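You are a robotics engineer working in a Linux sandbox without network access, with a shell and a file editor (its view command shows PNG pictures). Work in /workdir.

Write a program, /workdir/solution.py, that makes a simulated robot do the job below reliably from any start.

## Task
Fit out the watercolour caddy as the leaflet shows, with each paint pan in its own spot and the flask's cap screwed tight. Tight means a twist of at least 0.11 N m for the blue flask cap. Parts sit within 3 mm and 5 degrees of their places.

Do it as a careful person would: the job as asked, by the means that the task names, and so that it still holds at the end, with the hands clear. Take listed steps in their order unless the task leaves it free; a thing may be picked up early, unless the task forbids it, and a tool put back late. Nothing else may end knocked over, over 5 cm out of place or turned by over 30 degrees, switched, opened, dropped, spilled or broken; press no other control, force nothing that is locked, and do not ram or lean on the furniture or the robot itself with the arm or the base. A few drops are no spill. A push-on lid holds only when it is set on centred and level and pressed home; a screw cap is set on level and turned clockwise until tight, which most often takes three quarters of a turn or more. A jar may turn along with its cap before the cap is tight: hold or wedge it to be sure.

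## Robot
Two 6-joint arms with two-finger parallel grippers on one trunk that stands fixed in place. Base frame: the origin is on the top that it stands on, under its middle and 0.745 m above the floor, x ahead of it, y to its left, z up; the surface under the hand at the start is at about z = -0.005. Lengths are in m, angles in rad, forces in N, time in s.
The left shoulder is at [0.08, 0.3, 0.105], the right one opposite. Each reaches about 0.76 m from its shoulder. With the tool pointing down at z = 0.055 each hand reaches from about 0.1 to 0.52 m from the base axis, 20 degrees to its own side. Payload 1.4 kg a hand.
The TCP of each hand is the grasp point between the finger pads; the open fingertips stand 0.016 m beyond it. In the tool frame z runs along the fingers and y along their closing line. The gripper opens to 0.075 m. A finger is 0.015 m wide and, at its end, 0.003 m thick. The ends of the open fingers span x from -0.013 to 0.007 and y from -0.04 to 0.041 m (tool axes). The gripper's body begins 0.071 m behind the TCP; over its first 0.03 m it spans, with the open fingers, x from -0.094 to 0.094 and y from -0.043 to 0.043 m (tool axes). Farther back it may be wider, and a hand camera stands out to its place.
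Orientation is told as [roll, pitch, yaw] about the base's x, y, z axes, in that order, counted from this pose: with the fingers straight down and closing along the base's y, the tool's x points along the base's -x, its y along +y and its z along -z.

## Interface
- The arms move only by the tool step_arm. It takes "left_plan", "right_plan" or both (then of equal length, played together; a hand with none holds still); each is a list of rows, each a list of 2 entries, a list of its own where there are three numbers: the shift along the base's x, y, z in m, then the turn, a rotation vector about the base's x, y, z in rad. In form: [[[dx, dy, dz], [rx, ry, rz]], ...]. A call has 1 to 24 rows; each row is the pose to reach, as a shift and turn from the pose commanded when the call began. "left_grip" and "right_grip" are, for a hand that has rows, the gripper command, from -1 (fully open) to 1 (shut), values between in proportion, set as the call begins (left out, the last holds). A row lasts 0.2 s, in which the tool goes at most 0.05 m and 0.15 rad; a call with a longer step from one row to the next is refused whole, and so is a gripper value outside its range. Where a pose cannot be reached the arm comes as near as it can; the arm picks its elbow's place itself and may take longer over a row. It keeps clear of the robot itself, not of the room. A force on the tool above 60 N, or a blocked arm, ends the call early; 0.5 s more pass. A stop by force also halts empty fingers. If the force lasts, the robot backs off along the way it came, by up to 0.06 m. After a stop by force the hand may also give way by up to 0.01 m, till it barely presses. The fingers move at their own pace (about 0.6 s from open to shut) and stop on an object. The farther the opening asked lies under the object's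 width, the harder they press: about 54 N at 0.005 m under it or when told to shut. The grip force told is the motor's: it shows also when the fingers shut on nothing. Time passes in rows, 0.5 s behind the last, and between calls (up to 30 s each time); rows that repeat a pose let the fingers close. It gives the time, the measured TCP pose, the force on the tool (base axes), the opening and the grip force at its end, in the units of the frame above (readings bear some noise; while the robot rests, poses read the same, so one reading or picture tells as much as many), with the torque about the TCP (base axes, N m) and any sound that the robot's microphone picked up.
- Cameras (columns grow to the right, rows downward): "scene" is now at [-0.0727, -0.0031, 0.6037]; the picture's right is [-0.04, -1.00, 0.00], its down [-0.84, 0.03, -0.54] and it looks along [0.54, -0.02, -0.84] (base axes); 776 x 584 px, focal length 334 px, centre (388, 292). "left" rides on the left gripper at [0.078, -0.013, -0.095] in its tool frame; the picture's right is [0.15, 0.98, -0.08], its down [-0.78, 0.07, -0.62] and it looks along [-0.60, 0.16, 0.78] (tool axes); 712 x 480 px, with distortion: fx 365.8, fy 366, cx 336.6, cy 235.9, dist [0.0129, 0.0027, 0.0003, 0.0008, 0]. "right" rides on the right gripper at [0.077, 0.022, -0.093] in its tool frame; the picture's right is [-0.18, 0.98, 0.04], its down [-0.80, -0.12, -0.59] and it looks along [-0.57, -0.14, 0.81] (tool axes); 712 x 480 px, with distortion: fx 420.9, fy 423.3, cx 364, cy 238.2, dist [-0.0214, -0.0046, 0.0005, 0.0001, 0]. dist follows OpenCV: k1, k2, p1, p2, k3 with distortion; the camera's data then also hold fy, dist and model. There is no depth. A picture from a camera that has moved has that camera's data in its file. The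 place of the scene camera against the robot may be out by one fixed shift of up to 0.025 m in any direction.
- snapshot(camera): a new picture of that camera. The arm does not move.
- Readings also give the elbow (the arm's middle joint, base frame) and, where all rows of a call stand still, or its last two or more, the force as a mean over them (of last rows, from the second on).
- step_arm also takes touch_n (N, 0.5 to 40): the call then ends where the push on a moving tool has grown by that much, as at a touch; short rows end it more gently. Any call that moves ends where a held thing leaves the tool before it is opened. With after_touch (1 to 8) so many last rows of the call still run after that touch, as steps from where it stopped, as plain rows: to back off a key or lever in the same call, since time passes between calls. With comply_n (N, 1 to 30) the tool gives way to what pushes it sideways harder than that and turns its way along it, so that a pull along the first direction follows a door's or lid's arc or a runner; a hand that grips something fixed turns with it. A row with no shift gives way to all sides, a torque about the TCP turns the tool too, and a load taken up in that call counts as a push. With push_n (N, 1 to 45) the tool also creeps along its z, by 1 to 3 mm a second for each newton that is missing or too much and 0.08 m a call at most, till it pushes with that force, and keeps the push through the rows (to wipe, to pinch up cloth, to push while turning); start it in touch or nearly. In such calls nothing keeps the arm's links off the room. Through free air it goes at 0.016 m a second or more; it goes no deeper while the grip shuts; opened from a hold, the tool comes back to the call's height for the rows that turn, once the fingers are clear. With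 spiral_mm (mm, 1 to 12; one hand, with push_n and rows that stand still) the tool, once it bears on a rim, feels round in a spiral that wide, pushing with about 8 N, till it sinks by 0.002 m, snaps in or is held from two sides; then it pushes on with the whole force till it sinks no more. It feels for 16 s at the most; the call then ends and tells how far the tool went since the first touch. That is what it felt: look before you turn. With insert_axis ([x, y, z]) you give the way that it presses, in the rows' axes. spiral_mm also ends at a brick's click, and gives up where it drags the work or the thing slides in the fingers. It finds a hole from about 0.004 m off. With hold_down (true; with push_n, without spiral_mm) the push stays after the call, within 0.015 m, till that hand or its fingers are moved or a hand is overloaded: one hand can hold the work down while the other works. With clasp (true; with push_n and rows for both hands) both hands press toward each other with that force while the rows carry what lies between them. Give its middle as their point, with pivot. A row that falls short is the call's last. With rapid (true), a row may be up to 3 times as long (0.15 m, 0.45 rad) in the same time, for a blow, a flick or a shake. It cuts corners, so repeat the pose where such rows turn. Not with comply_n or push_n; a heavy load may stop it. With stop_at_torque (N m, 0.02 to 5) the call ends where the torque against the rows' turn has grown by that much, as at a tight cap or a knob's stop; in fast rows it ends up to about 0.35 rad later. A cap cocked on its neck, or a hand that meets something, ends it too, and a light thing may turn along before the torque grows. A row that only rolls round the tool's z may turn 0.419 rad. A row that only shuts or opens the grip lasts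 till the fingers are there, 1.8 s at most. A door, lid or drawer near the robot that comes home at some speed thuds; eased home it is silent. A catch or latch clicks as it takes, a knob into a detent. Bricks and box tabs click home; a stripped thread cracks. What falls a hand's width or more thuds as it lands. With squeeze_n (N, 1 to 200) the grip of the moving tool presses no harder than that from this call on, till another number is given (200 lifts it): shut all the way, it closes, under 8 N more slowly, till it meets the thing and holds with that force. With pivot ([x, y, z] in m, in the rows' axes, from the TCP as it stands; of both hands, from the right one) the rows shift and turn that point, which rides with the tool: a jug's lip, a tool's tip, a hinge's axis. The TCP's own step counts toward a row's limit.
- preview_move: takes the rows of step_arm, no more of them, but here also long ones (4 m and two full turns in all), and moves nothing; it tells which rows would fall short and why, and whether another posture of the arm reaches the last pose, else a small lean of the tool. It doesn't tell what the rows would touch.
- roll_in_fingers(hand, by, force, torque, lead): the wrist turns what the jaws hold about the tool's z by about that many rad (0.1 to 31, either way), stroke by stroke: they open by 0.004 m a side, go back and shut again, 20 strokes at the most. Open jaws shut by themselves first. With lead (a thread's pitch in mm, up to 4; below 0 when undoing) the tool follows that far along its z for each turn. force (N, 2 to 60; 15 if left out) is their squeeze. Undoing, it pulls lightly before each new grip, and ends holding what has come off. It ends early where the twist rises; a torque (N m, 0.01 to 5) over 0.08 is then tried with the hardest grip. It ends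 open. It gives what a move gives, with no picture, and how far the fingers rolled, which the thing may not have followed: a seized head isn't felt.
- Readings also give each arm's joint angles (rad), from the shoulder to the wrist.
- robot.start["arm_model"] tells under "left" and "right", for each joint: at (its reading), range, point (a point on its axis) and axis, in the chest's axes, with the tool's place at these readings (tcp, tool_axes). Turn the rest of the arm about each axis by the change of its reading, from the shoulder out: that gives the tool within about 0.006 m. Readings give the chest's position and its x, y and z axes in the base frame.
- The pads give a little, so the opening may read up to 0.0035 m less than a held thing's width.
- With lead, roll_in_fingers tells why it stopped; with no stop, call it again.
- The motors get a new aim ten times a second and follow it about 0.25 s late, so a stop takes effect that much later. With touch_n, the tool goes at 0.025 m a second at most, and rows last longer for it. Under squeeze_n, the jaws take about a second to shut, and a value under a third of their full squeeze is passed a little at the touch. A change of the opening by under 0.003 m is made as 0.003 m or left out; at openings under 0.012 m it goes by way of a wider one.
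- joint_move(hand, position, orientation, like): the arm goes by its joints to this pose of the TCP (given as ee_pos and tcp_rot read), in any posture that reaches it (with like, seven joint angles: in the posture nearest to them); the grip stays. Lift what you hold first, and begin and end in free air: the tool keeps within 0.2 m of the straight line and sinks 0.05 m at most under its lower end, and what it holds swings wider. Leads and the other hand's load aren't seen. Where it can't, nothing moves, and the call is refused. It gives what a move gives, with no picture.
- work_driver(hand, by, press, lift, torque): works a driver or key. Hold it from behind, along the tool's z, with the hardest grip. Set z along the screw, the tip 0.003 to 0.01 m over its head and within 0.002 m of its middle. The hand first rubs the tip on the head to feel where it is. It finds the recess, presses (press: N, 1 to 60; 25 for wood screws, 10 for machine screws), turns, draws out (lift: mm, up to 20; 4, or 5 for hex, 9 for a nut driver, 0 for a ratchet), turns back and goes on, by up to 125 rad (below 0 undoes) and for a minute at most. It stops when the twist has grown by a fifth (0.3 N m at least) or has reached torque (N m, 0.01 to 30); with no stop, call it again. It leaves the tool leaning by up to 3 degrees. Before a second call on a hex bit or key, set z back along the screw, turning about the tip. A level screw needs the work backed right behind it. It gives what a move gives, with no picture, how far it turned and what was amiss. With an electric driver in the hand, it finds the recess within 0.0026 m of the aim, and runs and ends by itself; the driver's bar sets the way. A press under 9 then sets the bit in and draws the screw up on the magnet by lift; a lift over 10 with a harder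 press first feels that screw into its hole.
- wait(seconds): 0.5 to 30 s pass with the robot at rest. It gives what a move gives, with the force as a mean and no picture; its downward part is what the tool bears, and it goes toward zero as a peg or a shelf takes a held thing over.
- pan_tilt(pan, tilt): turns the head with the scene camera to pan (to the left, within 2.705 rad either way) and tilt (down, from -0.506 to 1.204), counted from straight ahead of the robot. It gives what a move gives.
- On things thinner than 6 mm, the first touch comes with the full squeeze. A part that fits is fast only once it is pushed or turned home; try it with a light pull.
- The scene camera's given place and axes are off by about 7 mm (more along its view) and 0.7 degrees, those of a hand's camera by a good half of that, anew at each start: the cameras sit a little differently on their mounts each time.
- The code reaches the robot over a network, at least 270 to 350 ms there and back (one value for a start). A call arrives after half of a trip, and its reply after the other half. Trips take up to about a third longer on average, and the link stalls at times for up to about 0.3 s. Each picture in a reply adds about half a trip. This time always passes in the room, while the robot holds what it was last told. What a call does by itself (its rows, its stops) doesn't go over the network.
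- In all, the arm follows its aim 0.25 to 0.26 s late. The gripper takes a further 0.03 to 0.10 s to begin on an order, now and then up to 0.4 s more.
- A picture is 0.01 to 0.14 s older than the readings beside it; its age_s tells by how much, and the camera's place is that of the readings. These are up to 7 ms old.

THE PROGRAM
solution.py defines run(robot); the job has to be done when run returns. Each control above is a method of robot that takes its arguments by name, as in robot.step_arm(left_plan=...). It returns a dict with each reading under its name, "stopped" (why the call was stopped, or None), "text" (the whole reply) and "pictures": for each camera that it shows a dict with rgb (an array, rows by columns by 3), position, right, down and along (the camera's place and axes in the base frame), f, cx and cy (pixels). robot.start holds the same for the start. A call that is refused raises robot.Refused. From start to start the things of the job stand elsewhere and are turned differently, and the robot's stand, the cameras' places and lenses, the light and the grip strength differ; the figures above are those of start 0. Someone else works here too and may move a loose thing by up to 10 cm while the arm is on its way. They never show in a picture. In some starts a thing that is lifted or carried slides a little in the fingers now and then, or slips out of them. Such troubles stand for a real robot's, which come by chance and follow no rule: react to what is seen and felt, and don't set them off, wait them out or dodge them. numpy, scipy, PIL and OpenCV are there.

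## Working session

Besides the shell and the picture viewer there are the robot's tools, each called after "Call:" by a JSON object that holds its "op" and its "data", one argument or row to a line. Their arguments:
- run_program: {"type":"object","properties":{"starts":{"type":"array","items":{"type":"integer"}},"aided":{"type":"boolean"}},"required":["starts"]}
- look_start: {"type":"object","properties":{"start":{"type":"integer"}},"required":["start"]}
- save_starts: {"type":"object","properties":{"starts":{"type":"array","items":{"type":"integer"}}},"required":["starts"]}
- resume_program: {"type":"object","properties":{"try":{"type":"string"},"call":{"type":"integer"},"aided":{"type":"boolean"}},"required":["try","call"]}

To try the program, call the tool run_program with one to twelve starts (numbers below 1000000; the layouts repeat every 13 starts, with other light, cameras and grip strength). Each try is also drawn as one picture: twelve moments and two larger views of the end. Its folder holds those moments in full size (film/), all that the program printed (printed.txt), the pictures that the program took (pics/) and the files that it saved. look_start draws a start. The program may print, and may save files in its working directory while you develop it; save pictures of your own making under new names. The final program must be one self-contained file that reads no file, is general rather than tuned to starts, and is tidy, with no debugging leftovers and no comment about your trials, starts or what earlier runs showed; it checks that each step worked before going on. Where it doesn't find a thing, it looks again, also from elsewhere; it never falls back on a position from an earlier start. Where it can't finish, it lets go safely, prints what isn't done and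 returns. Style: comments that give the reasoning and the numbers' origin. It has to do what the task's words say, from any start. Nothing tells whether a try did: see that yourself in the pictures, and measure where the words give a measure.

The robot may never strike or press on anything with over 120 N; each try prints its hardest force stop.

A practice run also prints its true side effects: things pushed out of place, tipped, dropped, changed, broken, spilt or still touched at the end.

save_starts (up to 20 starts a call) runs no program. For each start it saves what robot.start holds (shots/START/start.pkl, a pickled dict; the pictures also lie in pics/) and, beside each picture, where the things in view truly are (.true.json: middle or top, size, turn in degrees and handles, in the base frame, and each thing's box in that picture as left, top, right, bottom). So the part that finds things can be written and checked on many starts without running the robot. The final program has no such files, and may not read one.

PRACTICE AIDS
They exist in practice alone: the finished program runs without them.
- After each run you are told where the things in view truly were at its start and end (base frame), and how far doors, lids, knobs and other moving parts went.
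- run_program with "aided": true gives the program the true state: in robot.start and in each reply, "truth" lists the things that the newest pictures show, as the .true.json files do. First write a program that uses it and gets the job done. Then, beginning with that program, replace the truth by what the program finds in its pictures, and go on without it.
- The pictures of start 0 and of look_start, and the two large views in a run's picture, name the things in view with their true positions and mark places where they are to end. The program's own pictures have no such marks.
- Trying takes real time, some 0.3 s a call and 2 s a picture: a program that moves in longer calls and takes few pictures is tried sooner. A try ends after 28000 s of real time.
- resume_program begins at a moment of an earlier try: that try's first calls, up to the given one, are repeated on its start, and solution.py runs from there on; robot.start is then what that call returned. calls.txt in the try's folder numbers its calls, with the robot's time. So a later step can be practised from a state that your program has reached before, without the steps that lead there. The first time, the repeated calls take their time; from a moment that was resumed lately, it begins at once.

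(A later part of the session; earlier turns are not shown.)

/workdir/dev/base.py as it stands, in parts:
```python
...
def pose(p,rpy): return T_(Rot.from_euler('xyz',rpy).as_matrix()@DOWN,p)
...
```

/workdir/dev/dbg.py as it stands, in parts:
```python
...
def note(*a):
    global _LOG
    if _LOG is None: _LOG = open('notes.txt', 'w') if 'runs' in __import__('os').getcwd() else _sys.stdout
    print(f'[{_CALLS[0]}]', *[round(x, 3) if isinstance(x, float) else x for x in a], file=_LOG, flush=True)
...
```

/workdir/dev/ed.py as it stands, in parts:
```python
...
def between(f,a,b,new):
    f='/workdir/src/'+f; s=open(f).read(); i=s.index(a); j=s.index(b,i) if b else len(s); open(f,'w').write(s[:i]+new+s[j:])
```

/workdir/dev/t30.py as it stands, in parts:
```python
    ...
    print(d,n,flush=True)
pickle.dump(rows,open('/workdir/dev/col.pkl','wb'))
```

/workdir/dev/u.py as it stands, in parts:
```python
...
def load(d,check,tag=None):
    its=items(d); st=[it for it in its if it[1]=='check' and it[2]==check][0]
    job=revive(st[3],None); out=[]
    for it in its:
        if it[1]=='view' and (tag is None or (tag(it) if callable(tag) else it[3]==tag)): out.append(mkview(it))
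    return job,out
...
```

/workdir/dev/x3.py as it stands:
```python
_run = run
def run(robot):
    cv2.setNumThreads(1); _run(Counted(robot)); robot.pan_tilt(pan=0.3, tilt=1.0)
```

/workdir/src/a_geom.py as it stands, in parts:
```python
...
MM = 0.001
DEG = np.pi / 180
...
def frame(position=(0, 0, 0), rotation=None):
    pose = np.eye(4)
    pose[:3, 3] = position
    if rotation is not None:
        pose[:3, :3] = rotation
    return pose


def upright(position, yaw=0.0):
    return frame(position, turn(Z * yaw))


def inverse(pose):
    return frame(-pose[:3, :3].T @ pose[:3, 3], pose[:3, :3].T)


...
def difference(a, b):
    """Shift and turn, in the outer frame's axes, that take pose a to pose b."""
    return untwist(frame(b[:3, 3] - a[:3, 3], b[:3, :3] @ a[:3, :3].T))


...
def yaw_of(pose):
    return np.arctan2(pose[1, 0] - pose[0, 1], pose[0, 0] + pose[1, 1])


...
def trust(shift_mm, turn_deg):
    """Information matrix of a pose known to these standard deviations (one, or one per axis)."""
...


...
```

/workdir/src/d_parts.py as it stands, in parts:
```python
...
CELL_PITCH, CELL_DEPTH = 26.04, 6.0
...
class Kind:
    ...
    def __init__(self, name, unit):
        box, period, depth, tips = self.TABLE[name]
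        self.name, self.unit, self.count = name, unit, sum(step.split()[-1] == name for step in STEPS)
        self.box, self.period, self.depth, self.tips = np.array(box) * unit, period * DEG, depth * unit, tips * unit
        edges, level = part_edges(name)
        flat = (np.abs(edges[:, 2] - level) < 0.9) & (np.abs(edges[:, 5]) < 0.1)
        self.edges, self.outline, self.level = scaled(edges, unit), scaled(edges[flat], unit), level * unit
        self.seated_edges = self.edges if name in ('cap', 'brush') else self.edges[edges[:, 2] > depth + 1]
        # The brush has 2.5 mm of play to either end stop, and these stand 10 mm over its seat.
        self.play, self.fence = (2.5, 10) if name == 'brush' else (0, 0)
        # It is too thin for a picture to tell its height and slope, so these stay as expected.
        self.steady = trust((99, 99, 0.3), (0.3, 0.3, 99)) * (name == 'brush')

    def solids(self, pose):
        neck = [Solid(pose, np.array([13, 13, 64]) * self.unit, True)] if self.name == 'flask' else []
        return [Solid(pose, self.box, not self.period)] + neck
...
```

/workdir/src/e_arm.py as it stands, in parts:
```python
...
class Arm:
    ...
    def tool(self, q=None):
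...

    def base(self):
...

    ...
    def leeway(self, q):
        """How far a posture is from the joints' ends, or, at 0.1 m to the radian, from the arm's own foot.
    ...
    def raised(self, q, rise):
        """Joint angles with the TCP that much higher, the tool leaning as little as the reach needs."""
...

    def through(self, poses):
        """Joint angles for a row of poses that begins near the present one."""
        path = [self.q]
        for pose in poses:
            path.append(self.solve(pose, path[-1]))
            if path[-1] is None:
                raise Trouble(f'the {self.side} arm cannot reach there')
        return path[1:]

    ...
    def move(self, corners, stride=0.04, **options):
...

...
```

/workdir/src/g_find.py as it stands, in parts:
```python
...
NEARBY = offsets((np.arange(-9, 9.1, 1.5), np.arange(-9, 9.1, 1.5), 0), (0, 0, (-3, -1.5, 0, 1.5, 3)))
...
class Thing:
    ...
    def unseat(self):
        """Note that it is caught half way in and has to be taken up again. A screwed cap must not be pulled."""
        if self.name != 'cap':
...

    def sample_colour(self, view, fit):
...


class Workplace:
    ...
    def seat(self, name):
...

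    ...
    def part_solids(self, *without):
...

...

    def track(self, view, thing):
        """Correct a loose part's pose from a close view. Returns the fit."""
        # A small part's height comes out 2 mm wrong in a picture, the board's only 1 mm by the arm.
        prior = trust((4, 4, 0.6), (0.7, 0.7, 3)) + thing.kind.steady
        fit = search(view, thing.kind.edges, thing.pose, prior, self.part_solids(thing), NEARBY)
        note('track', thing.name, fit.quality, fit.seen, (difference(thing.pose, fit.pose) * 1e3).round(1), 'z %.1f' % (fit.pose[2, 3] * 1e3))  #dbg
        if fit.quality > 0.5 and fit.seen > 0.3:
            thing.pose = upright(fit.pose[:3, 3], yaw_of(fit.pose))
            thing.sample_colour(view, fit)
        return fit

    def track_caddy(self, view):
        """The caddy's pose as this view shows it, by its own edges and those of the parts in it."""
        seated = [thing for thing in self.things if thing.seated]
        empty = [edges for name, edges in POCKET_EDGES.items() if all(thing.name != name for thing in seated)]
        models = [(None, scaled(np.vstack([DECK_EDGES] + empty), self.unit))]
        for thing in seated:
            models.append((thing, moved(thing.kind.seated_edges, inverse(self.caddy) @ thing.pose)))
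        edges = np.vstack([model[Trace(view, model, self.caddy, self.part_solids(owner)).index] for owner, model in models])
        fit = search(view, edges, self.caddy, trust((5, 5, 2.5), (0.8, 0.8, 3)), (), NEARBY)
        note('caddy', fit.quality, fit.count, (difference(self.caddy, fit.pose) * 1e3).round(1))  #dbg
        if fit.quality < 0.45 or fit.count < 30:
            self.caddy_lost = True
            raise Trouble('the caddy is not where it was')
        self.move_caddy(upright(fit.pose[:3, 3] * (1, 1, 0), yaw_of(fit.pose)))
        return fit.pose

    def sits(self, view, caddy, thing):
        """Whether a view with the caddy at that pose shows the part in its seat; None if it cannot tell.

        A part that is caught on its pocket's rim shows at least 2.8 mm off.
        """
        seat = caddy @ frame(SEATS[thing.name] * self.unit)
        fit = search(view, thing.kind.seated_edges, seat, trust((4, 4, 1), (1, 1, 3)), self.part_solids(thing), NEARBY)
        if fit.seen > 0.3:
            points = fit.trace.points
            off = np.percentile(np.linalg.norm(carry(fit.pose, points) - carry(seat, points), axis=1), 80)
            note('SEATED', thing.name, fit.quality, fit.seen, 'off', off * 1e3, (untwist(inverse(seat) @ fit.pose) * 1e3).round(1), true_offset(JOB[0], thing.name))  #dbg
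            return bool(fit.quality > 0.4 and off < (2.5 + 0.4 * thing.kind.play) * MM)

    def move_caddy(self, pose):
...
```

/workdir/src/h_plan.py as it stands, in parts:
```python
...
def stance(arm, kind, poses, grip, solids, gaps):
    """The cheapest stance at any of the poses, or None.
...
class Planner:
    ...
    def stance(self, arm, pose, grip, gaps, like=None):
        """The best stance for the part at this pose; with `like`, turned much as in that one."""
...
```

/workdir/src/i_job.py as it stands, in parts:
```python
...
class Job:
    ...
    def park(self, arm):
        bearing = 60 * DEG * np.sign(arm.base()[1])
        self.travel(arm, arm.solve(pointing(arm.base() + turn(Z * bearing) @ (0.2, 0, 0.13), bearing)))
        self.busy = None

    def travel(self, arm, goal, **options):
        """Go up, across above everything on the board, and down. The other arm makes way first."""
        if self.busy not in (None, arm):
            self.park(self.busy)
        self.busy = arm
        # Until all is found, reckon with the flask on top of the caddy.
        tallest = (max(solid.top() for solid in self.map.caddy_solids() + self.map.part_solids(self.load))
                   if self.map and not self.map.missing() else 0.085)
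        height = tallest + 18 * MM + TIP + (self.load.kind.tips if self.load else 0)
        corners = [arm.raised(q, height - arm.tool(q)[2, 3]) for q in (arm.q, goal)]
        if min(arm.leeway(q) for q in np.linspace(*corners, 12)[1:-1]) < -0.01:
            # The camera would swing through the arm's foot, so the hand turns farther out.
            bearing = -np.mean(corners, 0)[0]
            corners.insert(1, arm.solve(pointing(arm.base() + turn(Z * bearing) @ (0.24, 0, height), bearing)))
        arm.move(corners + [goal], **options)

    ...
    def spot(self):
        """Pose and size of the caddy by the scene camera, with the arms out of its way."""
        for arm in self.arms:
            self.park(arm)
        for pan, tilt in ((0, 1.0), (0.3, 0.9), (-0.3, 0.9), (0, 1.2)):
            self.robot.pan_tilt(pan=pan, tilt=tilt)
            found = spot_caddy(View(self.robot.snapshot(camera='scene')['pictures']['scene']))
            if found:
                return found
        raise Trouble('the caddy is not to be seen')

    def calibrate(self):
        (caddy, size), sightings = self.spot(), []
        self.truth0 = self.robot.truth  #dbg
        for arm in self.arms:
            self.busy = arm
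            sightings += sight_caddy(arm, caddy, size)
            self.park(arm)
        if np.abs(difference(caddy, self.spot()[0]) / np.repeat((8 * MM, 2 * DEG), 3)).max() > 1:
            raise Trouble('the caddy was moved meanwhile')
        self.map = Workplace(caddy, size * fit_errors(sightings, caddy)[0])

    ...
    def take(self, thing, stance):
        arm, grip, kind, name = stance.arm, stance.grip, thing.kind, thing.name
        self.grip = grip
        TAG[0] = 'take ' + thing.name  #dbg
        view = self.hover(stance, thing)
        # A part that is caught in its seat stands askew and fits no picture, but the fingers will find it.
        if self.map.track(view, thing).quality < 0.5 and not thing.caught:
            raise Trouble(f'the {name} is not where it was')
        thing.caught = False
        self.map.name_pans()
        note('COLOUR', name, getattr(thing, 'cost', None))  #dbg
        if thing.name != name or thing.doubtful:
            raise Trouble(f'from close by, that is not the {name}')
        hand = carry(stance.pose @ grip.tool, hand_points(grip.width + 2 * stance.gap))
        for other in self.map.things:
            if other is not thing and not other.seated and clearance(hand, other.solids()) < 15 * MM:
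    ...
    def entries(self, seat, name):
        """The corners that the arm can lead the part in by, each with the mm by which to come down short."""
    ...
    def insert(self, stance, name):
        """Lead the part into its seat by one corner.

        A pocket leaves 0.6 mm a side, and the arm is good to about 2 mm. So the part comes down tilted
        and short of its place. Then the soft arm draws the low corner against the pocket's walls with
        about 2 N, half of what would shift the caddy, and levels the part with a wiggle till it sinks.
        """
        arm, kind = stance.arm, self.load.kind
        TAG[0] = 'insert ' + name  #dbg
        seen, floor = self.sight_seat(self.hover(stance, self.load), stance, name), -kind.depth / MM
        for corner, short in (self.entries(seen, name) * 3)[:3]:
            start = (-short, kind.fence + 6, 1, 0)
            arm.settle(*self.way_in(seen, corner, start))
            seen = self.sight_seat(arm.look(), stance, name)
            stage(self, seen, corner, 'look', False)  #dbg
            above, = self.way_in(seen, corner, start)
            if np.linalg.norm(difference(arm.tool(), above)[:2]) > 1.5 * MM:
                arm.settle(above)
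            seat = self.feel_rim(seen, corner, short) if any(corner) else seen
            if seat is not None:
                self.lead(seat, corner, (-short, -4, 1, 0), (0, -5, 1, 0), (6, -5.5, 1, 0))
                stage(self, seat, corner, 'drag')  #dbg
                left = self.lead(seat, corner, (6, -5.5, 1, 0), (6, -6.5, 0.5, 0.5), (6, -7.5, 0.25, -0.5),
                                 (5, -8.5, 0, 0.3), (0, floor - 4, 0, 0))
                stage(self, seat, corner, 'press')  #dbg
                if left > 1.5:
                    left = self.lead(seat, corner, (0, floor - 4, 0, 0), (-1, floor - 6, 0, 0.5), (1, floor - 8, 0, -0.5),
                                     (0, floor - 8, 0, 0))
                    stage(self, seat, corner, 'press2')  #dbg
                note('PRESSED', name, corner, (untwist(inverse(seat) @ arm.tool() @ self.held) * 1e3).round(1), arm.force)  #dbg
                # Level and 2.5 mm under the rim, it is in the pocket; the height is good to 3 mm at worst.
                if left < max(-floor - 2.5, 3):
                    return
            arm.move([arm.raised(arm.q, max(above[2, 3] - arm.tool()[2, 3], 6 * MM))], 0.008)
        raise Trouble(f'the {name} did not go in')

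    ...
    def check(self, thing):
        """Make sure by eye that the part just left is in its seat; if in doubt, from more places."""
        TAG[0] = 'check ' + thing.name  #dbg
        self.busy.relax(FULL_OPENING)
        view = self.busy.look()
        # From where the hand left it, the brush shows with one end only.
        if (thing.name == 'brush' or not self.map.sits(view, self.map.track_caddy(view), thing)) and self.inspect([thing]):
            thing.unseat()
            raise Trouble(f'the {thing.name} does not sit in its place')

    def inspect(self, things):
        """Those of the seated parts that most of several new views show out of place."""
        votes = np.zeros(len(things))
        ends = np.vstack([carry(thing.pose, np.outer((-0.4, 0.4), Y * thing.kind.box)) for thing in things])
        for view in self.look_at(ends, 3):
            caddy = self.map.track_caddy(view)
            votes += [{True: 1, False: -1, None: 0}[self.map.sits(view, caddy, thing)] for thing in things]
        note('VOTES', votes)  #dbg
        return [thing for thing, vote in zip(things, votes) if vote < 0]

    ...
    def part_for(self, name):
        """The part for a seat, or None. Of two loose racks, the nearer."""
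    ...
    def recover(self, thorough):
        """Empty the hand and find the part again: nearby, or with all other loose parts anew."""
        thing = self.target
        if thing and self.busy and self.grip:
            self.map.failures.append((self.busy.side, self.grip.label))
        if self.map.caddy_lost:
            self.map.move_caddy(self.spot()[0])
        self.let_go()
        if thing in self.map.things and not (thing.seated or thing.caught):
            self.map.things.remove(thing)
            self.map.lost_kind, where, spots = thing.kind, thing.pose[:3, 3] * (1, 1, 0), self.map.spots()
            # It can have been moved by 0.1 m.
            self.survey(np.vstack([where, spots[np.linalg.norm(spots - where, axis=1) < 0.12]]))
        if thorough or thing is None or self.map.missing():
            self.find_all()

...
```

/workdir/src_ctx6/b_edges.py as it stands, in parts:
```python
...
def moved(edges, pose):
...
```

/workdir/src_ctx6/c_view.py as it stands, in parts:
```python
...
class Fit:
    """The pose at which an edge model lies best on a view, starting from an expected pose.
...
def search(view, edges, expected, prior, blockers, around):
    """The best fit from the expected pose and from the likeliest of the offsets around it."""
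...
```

```bash
cd /workdir; cat > /tmp/e5.py <<'EOF'
import sys; sys.path.insert(0,'/workdir/dev'); from ed import *
sub('e_arm.py','''    def through(self, poses):''','''    def tucked(self, swing, height):
        """Joint angles with the first at `swing` and the fingers down, about 0.22 m out and at that height."""
        q = np.array([swing, 0.0, 2.0, 1.14, np.pi / 2, 0.0])
        return self.raised(q, height - self.tool(q)[2, 3])

    def through(self, poses):''')
f='i_job.py'
between(f,"        bearing = 60 * DEG * np.sign","        self.busy = None",'''        self.travel(arm, arm.tucked(-60 * DEG * np.sign(arm.base()[1]), 0.13))
''')
sub(f,"        self.busy = None\n\n    def travel","        self.busy = arm if self.load else None\n\n    def travel")
between(f,"            bearing = -np.mean(corners, 0)[0]","        arm.move(corners + [goal]",'''            corners.insert(1, arm.tucked(np.mean(corners, 0)[0], height))
''')
sub(f,'''        """Pose and size of the caddy by the scene camera, with the arms out of its way."""
        for arm in self.arms:
            self.park(arm)
''','''        """Pose and size of the caddy by the scene camera. The arms have to be parked."""
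''')
sub(f,'''        (caddy, size), sightings = self.spot(), []
''','''        for arm in self.arms:
            self.park(arm)
        (caddy, size), sightings = self.spot(), []
''')
sub(f,'''            self.map.move_caddy(self.spot()[0])
''','''            self.park(self.busy or self.arms[0])
            self.map.move_caddy(self.spot()[0])
''')
sub(f,'''        # A part that is caught in its seat stands askew and fits no picture, but the fingers will find it.
        if self.map.track(view, thing).quality < 0.5 and not thing.caught:
''','''        found = self.map.track(view, thing) and np.linalg.norm((thing.pose - stance.pose)[:3, 3]) < 15 * MM
        # A part that is caught in its seat may stand too askew to be fitted, but the fingers will find it.
        if not (found or thing.caught):
''')
sub(f,"self.map.sits(view, self.map.track_caddy(view), thing)) and self.inspect([thing]):","self.map.sits(view, self.map.track_caddy(view, thing), thing)) and self.inspect([thing]):")
between(f,"        # From where the hand left it","            thing.unseat()",'''        # From where the hand left it, the brush shows with one end only.
        sure = thing.name != 'brush' and self.map.sits(view, self.map.track_caddy(view, thing), thing)
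        if not sure and self.inspect([thing]):
''')
sub(f,"            caddy = self.map.track_caddy(view)\n","            caddy = self.map.track_caddy(view, things[0])\n")
sub('d_parts.py',"""* (name == 'brush')
""","""* (name == 'brush')
        # Shifts along its length after which it looks much the same.
        self.repeats = np.array([-2, -1, 1, 2]) * unit * {'rack': CELL_PITCH, 'brush': 12}[name] if box[1] > 100 else ()
""")
f='g_find.py'
between(f,"    def track(self, view, thing):","    def track_caddy",'''    def locate(self, view, thing, edges, expected, prior):
        """The best fit of a part near an expected pose. A fit that is one repeat off has 15 % less quality."""
        blockers = self.part_solids(thing)
        fit = search(view, edges, expected, prior, blockers, NEARBY)
        rivals = [Fit(view, edges, fit.pose @ frame(shift * Y), prior, blockers) for shift in thing.kind.repeats]
        return max([fit] + [rival for rival in rivals if rival.count > fit.count / 2],
                   key=lambda each: each.quality + 0.04 * (each is fit))

    def track(self, view, thing):
        """Correct a loose part's pose from a close view. Returns whether it was found."""
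        # A small part's height comes out 2 mm wrong in a picture, the board's only 1 mm by the arm.
        fit = self.locate(view, thing, thing.kind.edges, thing.pose, trust((4, 4, 0.6), (0.7, 0.7, 3)) + thing.kind.steady)
        note('track', thing.name, fit.quality, fit.seen, (difference(thing.pose, fit.pose) * 1e3).round(1), 'z %.1f' % (fit.pose[2, 3] * 1e3))  #dbg
        found = fit.quality > 0.5 and fit.seen > 0.3
        if found:
            thing.pose = upright(fit.pose[:3, 3], yaw_of(fit.pose))
            thing.sample_colour(view, fit)
        return found

''')
sub(f,'''    def track_caddy(self, view):
        """The caddy's pose as this view shows it, by its own edges and those of the parts in it."""''','''    def track_caddy(self, view, doubted=None):
        """The caddy's pose as this view shows it, by its own edges and those of the parts surely in it."""''')
sub(f,'''        for thing in seated:
            models.append((thing, moved(thing.kind.seated_edges, inverse(self.caddy) @ thing.pose)))
''','''        models += [(thing, moved(thing.kind.seated_edges, inverse(self.caddy) @ thing.pose))
                   for thing in seated if thing is not doubted]
''')
sub(f,"fit = search(view, thing.kind.seated_edges, seat, trust((4, 4, 1), (1, 1, 3)), self.part_solids(thing), NEARBY)","fit = self.locate(view, thing, thing.kind.seated_edges, seat, trust((4, 4, 1), (1, 1, 3)))")
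EOF
python3 /tmp/e5.py; python3 dev/t37.py 026 x | head -4; for k in 75 77; do grep "STAGE cap\|PRESSED cap\|held cap\|stray cap" runs/026_start$k/notes.txt | cut -c1-170; done; python3 - <<'EOF'
import re,glob
for f in sorted(glob.glob('/workdir/runs/026_*/notes.txt')):
    L=[l for l in open(f) if 'STAGE' in l and ' press' in l]
    z=lambda l:float(re.findall(r'\[([^\]\[]*)\]',l)[1].split()[2])
    print([(b.split()[2],z(a),z(b)) for a,b in zip(L,L[1:]) if 'press2' in b])
EOF
```

```text
[563] stray cap [-3.1  0.  -0.1  0.   7.8 -0. ] gap 0.006 cost 1.034 dw -0.6
[566] held cap 0.879 0.63 [ 0.7 -0.1  0.6  0.1  9.9  0. ]
[570] held cap 0.963 0.648 [-0.1  0.   0.1  1.3  2.2  0.3]
[570] STAGE cap right (0, -0.25) (0, 0) look [ 2.4 -2.2 19.7] ('TRUE', array([ 2.9, -1.8, 20.2]), 1) [2.3 1.7 0.5]
[574] STAGE cap right (0, -0.25) (0, 0) drag [ 0.8 -0.1 11.2]  [-0.1  0.1  1.7]
[575] STAGE cap right (0, -0.25) (0, 0) press [ 0.9  1.1 10.9]  [-1.  -2.   3.9]
[576] STAGE cap right (0, -0.25) (0, 0) press2 [ 0.6  3.1 11. ]  [ 0.7 -1.   6.7]
[576] PRESSED cap (0, 0) [-3.1  1.7 11.4 22.1 25.3 -2.7] [ 0.7 -1.   6.7]
[581] held cap 0.964 0.648 [-0.2 -0.  -0.2  1.   7.9  0.2]
[581] STAGE cap right (0, -0.25) (0, 0) look [ 2.2 -2.5 17.8] ('TRUE', array([ 2.9, -1.8, 18.2]), 1) [1.4 1.6 0.3]
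[585] STAGE cap right (0, -0.25) (0, 0) drag [-0.5  0.3  5.7]  [-0.5  0.   0.4]
[586] STAGE cap right (0, -0.25) (0, 0) press [-0.6 -0.3  2.9]  [1.7 0.1 4.7]
[587] STAGE cap right (0, -0.25) (0, 0) press2 [0.4 1.1 3.1]  [ 0.1 -1.7  3.3]
[587] PRESSED cap (0, 0) [-1.   0.7  3.3  8.7 13.5 -5.4] [ 0.1 -1.7  3.3]
[564] stray cap [ 0.1 -0.  -0.7  0.   7.7  0. ] gap 0.006 cost 0.94 dw -0.7
[566] held cap 0.909 0.618 [ 0.3  0.1 -0.  -3.1 31.1  0.7]
[568] held cap 0.91 0.636 [-0.  -0.1 -0.1 -5.3  6.6  1.6]
[568] STAGE cap right (0, 0.25) (0, 0) look [ 0.3  0.5 18. ] None [0.2 0.8 0. ]
[569] STAGE cap right (0, 0.25) (0, 0) drag [ 1.2  0.9 10.9]  [-1.6 -1.4  3.9]
[570] STAGE cap right (0, 0.25) (0, 0) press [ 1.6  1.3 11.3]  [-0.4 -0.9  6.8]
[571] STAGE cap right (0, 0.25) (0, 0) press2 [ 2.5  0.9 10.7]  [0.1 0.1 8.7]
[571] PRESSED cap (0, 0) [  2.3  -1.8  11.2  -7.2 -38.8  -4.7] [0.1 0.1 8.7]
[575] held cap 0.941 0.636 [-0.2 -0.  -0.2 -3.2 20.2  1. ]
[575] STAGE cap right (0, 0.25) (0, 0) look [-1.2 -0.6 18.7] None [-0.9 -1.1 -1.2]
[576] STAGE cap right (0, 0.25) (0, 0) drag [ 0.6  1.7 10.8]  [0.4 0.4 2.1]
[577] STAGE cap right (0, 0.25) (0, 0) press [ 0.1  2.5 10.8]  [ 0.1 -0.1  7.1]
[578] STAGE cap right (0, 0.25) (0, 0) press2 [1.  3.5 9.9]  [-0.4 -1.   7.9]
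[578] PRESSED cap (0, 0) [  3.9   0.9  10.5   1.6 -43.4  -1.8] [-0.4 -1.   7.9]
[583] held cap 0.914 0.618 [-0.5 -0.  -0.2 -3.3 55.8  1. ]
[583] STAGE cap right (0, 0.25) (0, 0) look [ 1.2 -1.  15.4] None [-0.3  0.  -0.9]
[584] STAGE cap right (0, 0.25) (0, 0) drag [ 0.3 -0.7  7.8]  [ 1.  -0.1 -0.3]
[585] STAGE cap right (0, 0.25) (0, 0) press [-0.4  0.2  4.2]  [-0.1 -0.2  5.3]
[586] STAGE cap right (0, 0.25) (0, 0) press2 [-0.7  0.5  3.9]  [-0.8 -0.2  4.1]
[586] PRESSED cap (0, 0) [  0.2   0.9   4.1  -3.1 -18.1  -5.2] [-0.8 -0.2  4.1]
[('far', 0.9, 0.6), ('yellow', 1.4, 1.9)]
[('purple', 2.4, 2.5), ('cap', 3.8, 4.8)]
[]
[('cap', 10.9, 11.0), ('cap', 2.9, 3.1)]
[('cap', 3.8, 2.9)]
[('cap', 11.3, 10.7), ('cap', 10.8, 9.9), ('cap', 4.2, 3.9)]Traceback (most recent call last):
  File "/workdir/dev/t37.py", line 12, in <module>
    if ' held ' in l and 'felt' not in cur: cur['held'].append(arr(l,1)[:3])
                                                               ~~~^^^^^
  File "/workdir/dev/t37.py", line 3, in <lambda>
    arr=lambda l,i:np.array(re.findall(r'\[([^\]\[]*)\]',l)[i].replace(',',' ').split(),float)
                            ~~~~~~~~~~~~~~~~~~~~~~~~~~~~~~~^^^
IndexError: list index out of range
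```

```bash
cd /workdir; cat > /tmp/e6.py <<'EOF'
import sys; sys.path.insert(0,'/workdir/dev'); from ed import *
f='i_job.py'
between(f,"                if left > 1.5:","                note('PRESSED'","")
sub(f,"""                # Level and 2.5 mm under the rim, it is in the pocket; the height is good to 3 mm at worst.
                if left < max(-floor - 2.5, 3):""","""                # The height is good to about 2 mm, and the cap stays 3.5 mm up on its thread.
                if left < max(-0.6 * floor, 3.5):""")
sub(f,"(self.entries(seen, name) * 3)[:3]","(self.entries(seen, name) * 4)[:4]")
EOF
python3 /tmp/e6.py; sed -i "s/if ' held ' in l and/if '] held ' in l and/" dev/t37.py; python3 dev/t37.py 026 x | head -3; python3 dev/build.py dev/x3.py; cd dev; cat > t40.py <<'EOF'
from u import *
import u
job,vs=load('/workdir/runs/026_start72','survey',lambda it:it[0] in(115,) or it[3]=='check far rack')
m=job.map; t=job.part_for('far rack'); print(m.track(vs[0],t))
t.pose,t.name,t.seated=m.seat('far rack'),'far rack',True
for v in vs[1:]: print(m.sits(v,m.track_caddy(v,t),t))
a=job.arms[0]; print(a.tool(a.tucked(-1,.13)),a.leeway(a.tucked(-1,.13)),a.tucked(0,.13),a.tucked(0,.16),a.tool(a.tucked(0,0))[:3,3])
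EOF
python3 t40.py 2>&1 | cut -c1-150 | head -30
```

```text
trackz stray held err felt left force 49
[-0.3  0.3 -0.9  1.2 -0.8  0.2  2.5] [0.8 0.8 1.5 1.  1.4 0.7 1.5]
[[ 1.   -0.29 -0.38 -0.03  0.07  0.23  0.16]
1832 lines
[0] track rack 0.682 0.744 [-7.6 30.2 -0.9 -1.2  4.3 -7.1] z -0.7
True
[0] caddy 0.945 180 [-0.1  0.6 -0.6 -1.   5.2 -4.7]
[0] SEATED far rack 0.83 0.802 off 30.766 [-0.4 31.   3.7 41.4  5.3  0.7] None
False
[0] caddy 0.908 251 [ 0.6 -0.3  0.1 -3.8  8.3  4.4]
[0] SEATED far rack 0.874 0.724 off 54.938 [-0.3 55.2  4.2 34.1 -6.4  4.5] None
False
[0] caddy 0.905 167 [-0.7 -0.4 -0.3 -2.1  1.7 -3.1]
[0] SEATED far rack 0.905 0.95 off 31.558 [-0.7 31.6  4.5 49.5 -1.5  3.3] None
False
[0] caddy 0.951 85 [ 0.1 -2.7  0.6 -3.6  6.9  0.9]
[0] SEATED far rack 0.772 1.0 off 32.142 [-0.2 32.3  3.6 46.2 -9.4 -0.4] None
False
[[-0.58 -0.82  0.    0.22]
 [-0.82  0.58 -0.03  0.51]
 [ 0.02 -0.02 -1.    0.13]
 [ 0.    0.    0.    1.  ]] 0.1614457991908964 [ 0.   -0.02  1.81  1.34  1.57  0.  ] [ 0.   -0.01  1.69  1.46  1.57  0.  ] [0.32 0.33 0.08]
```

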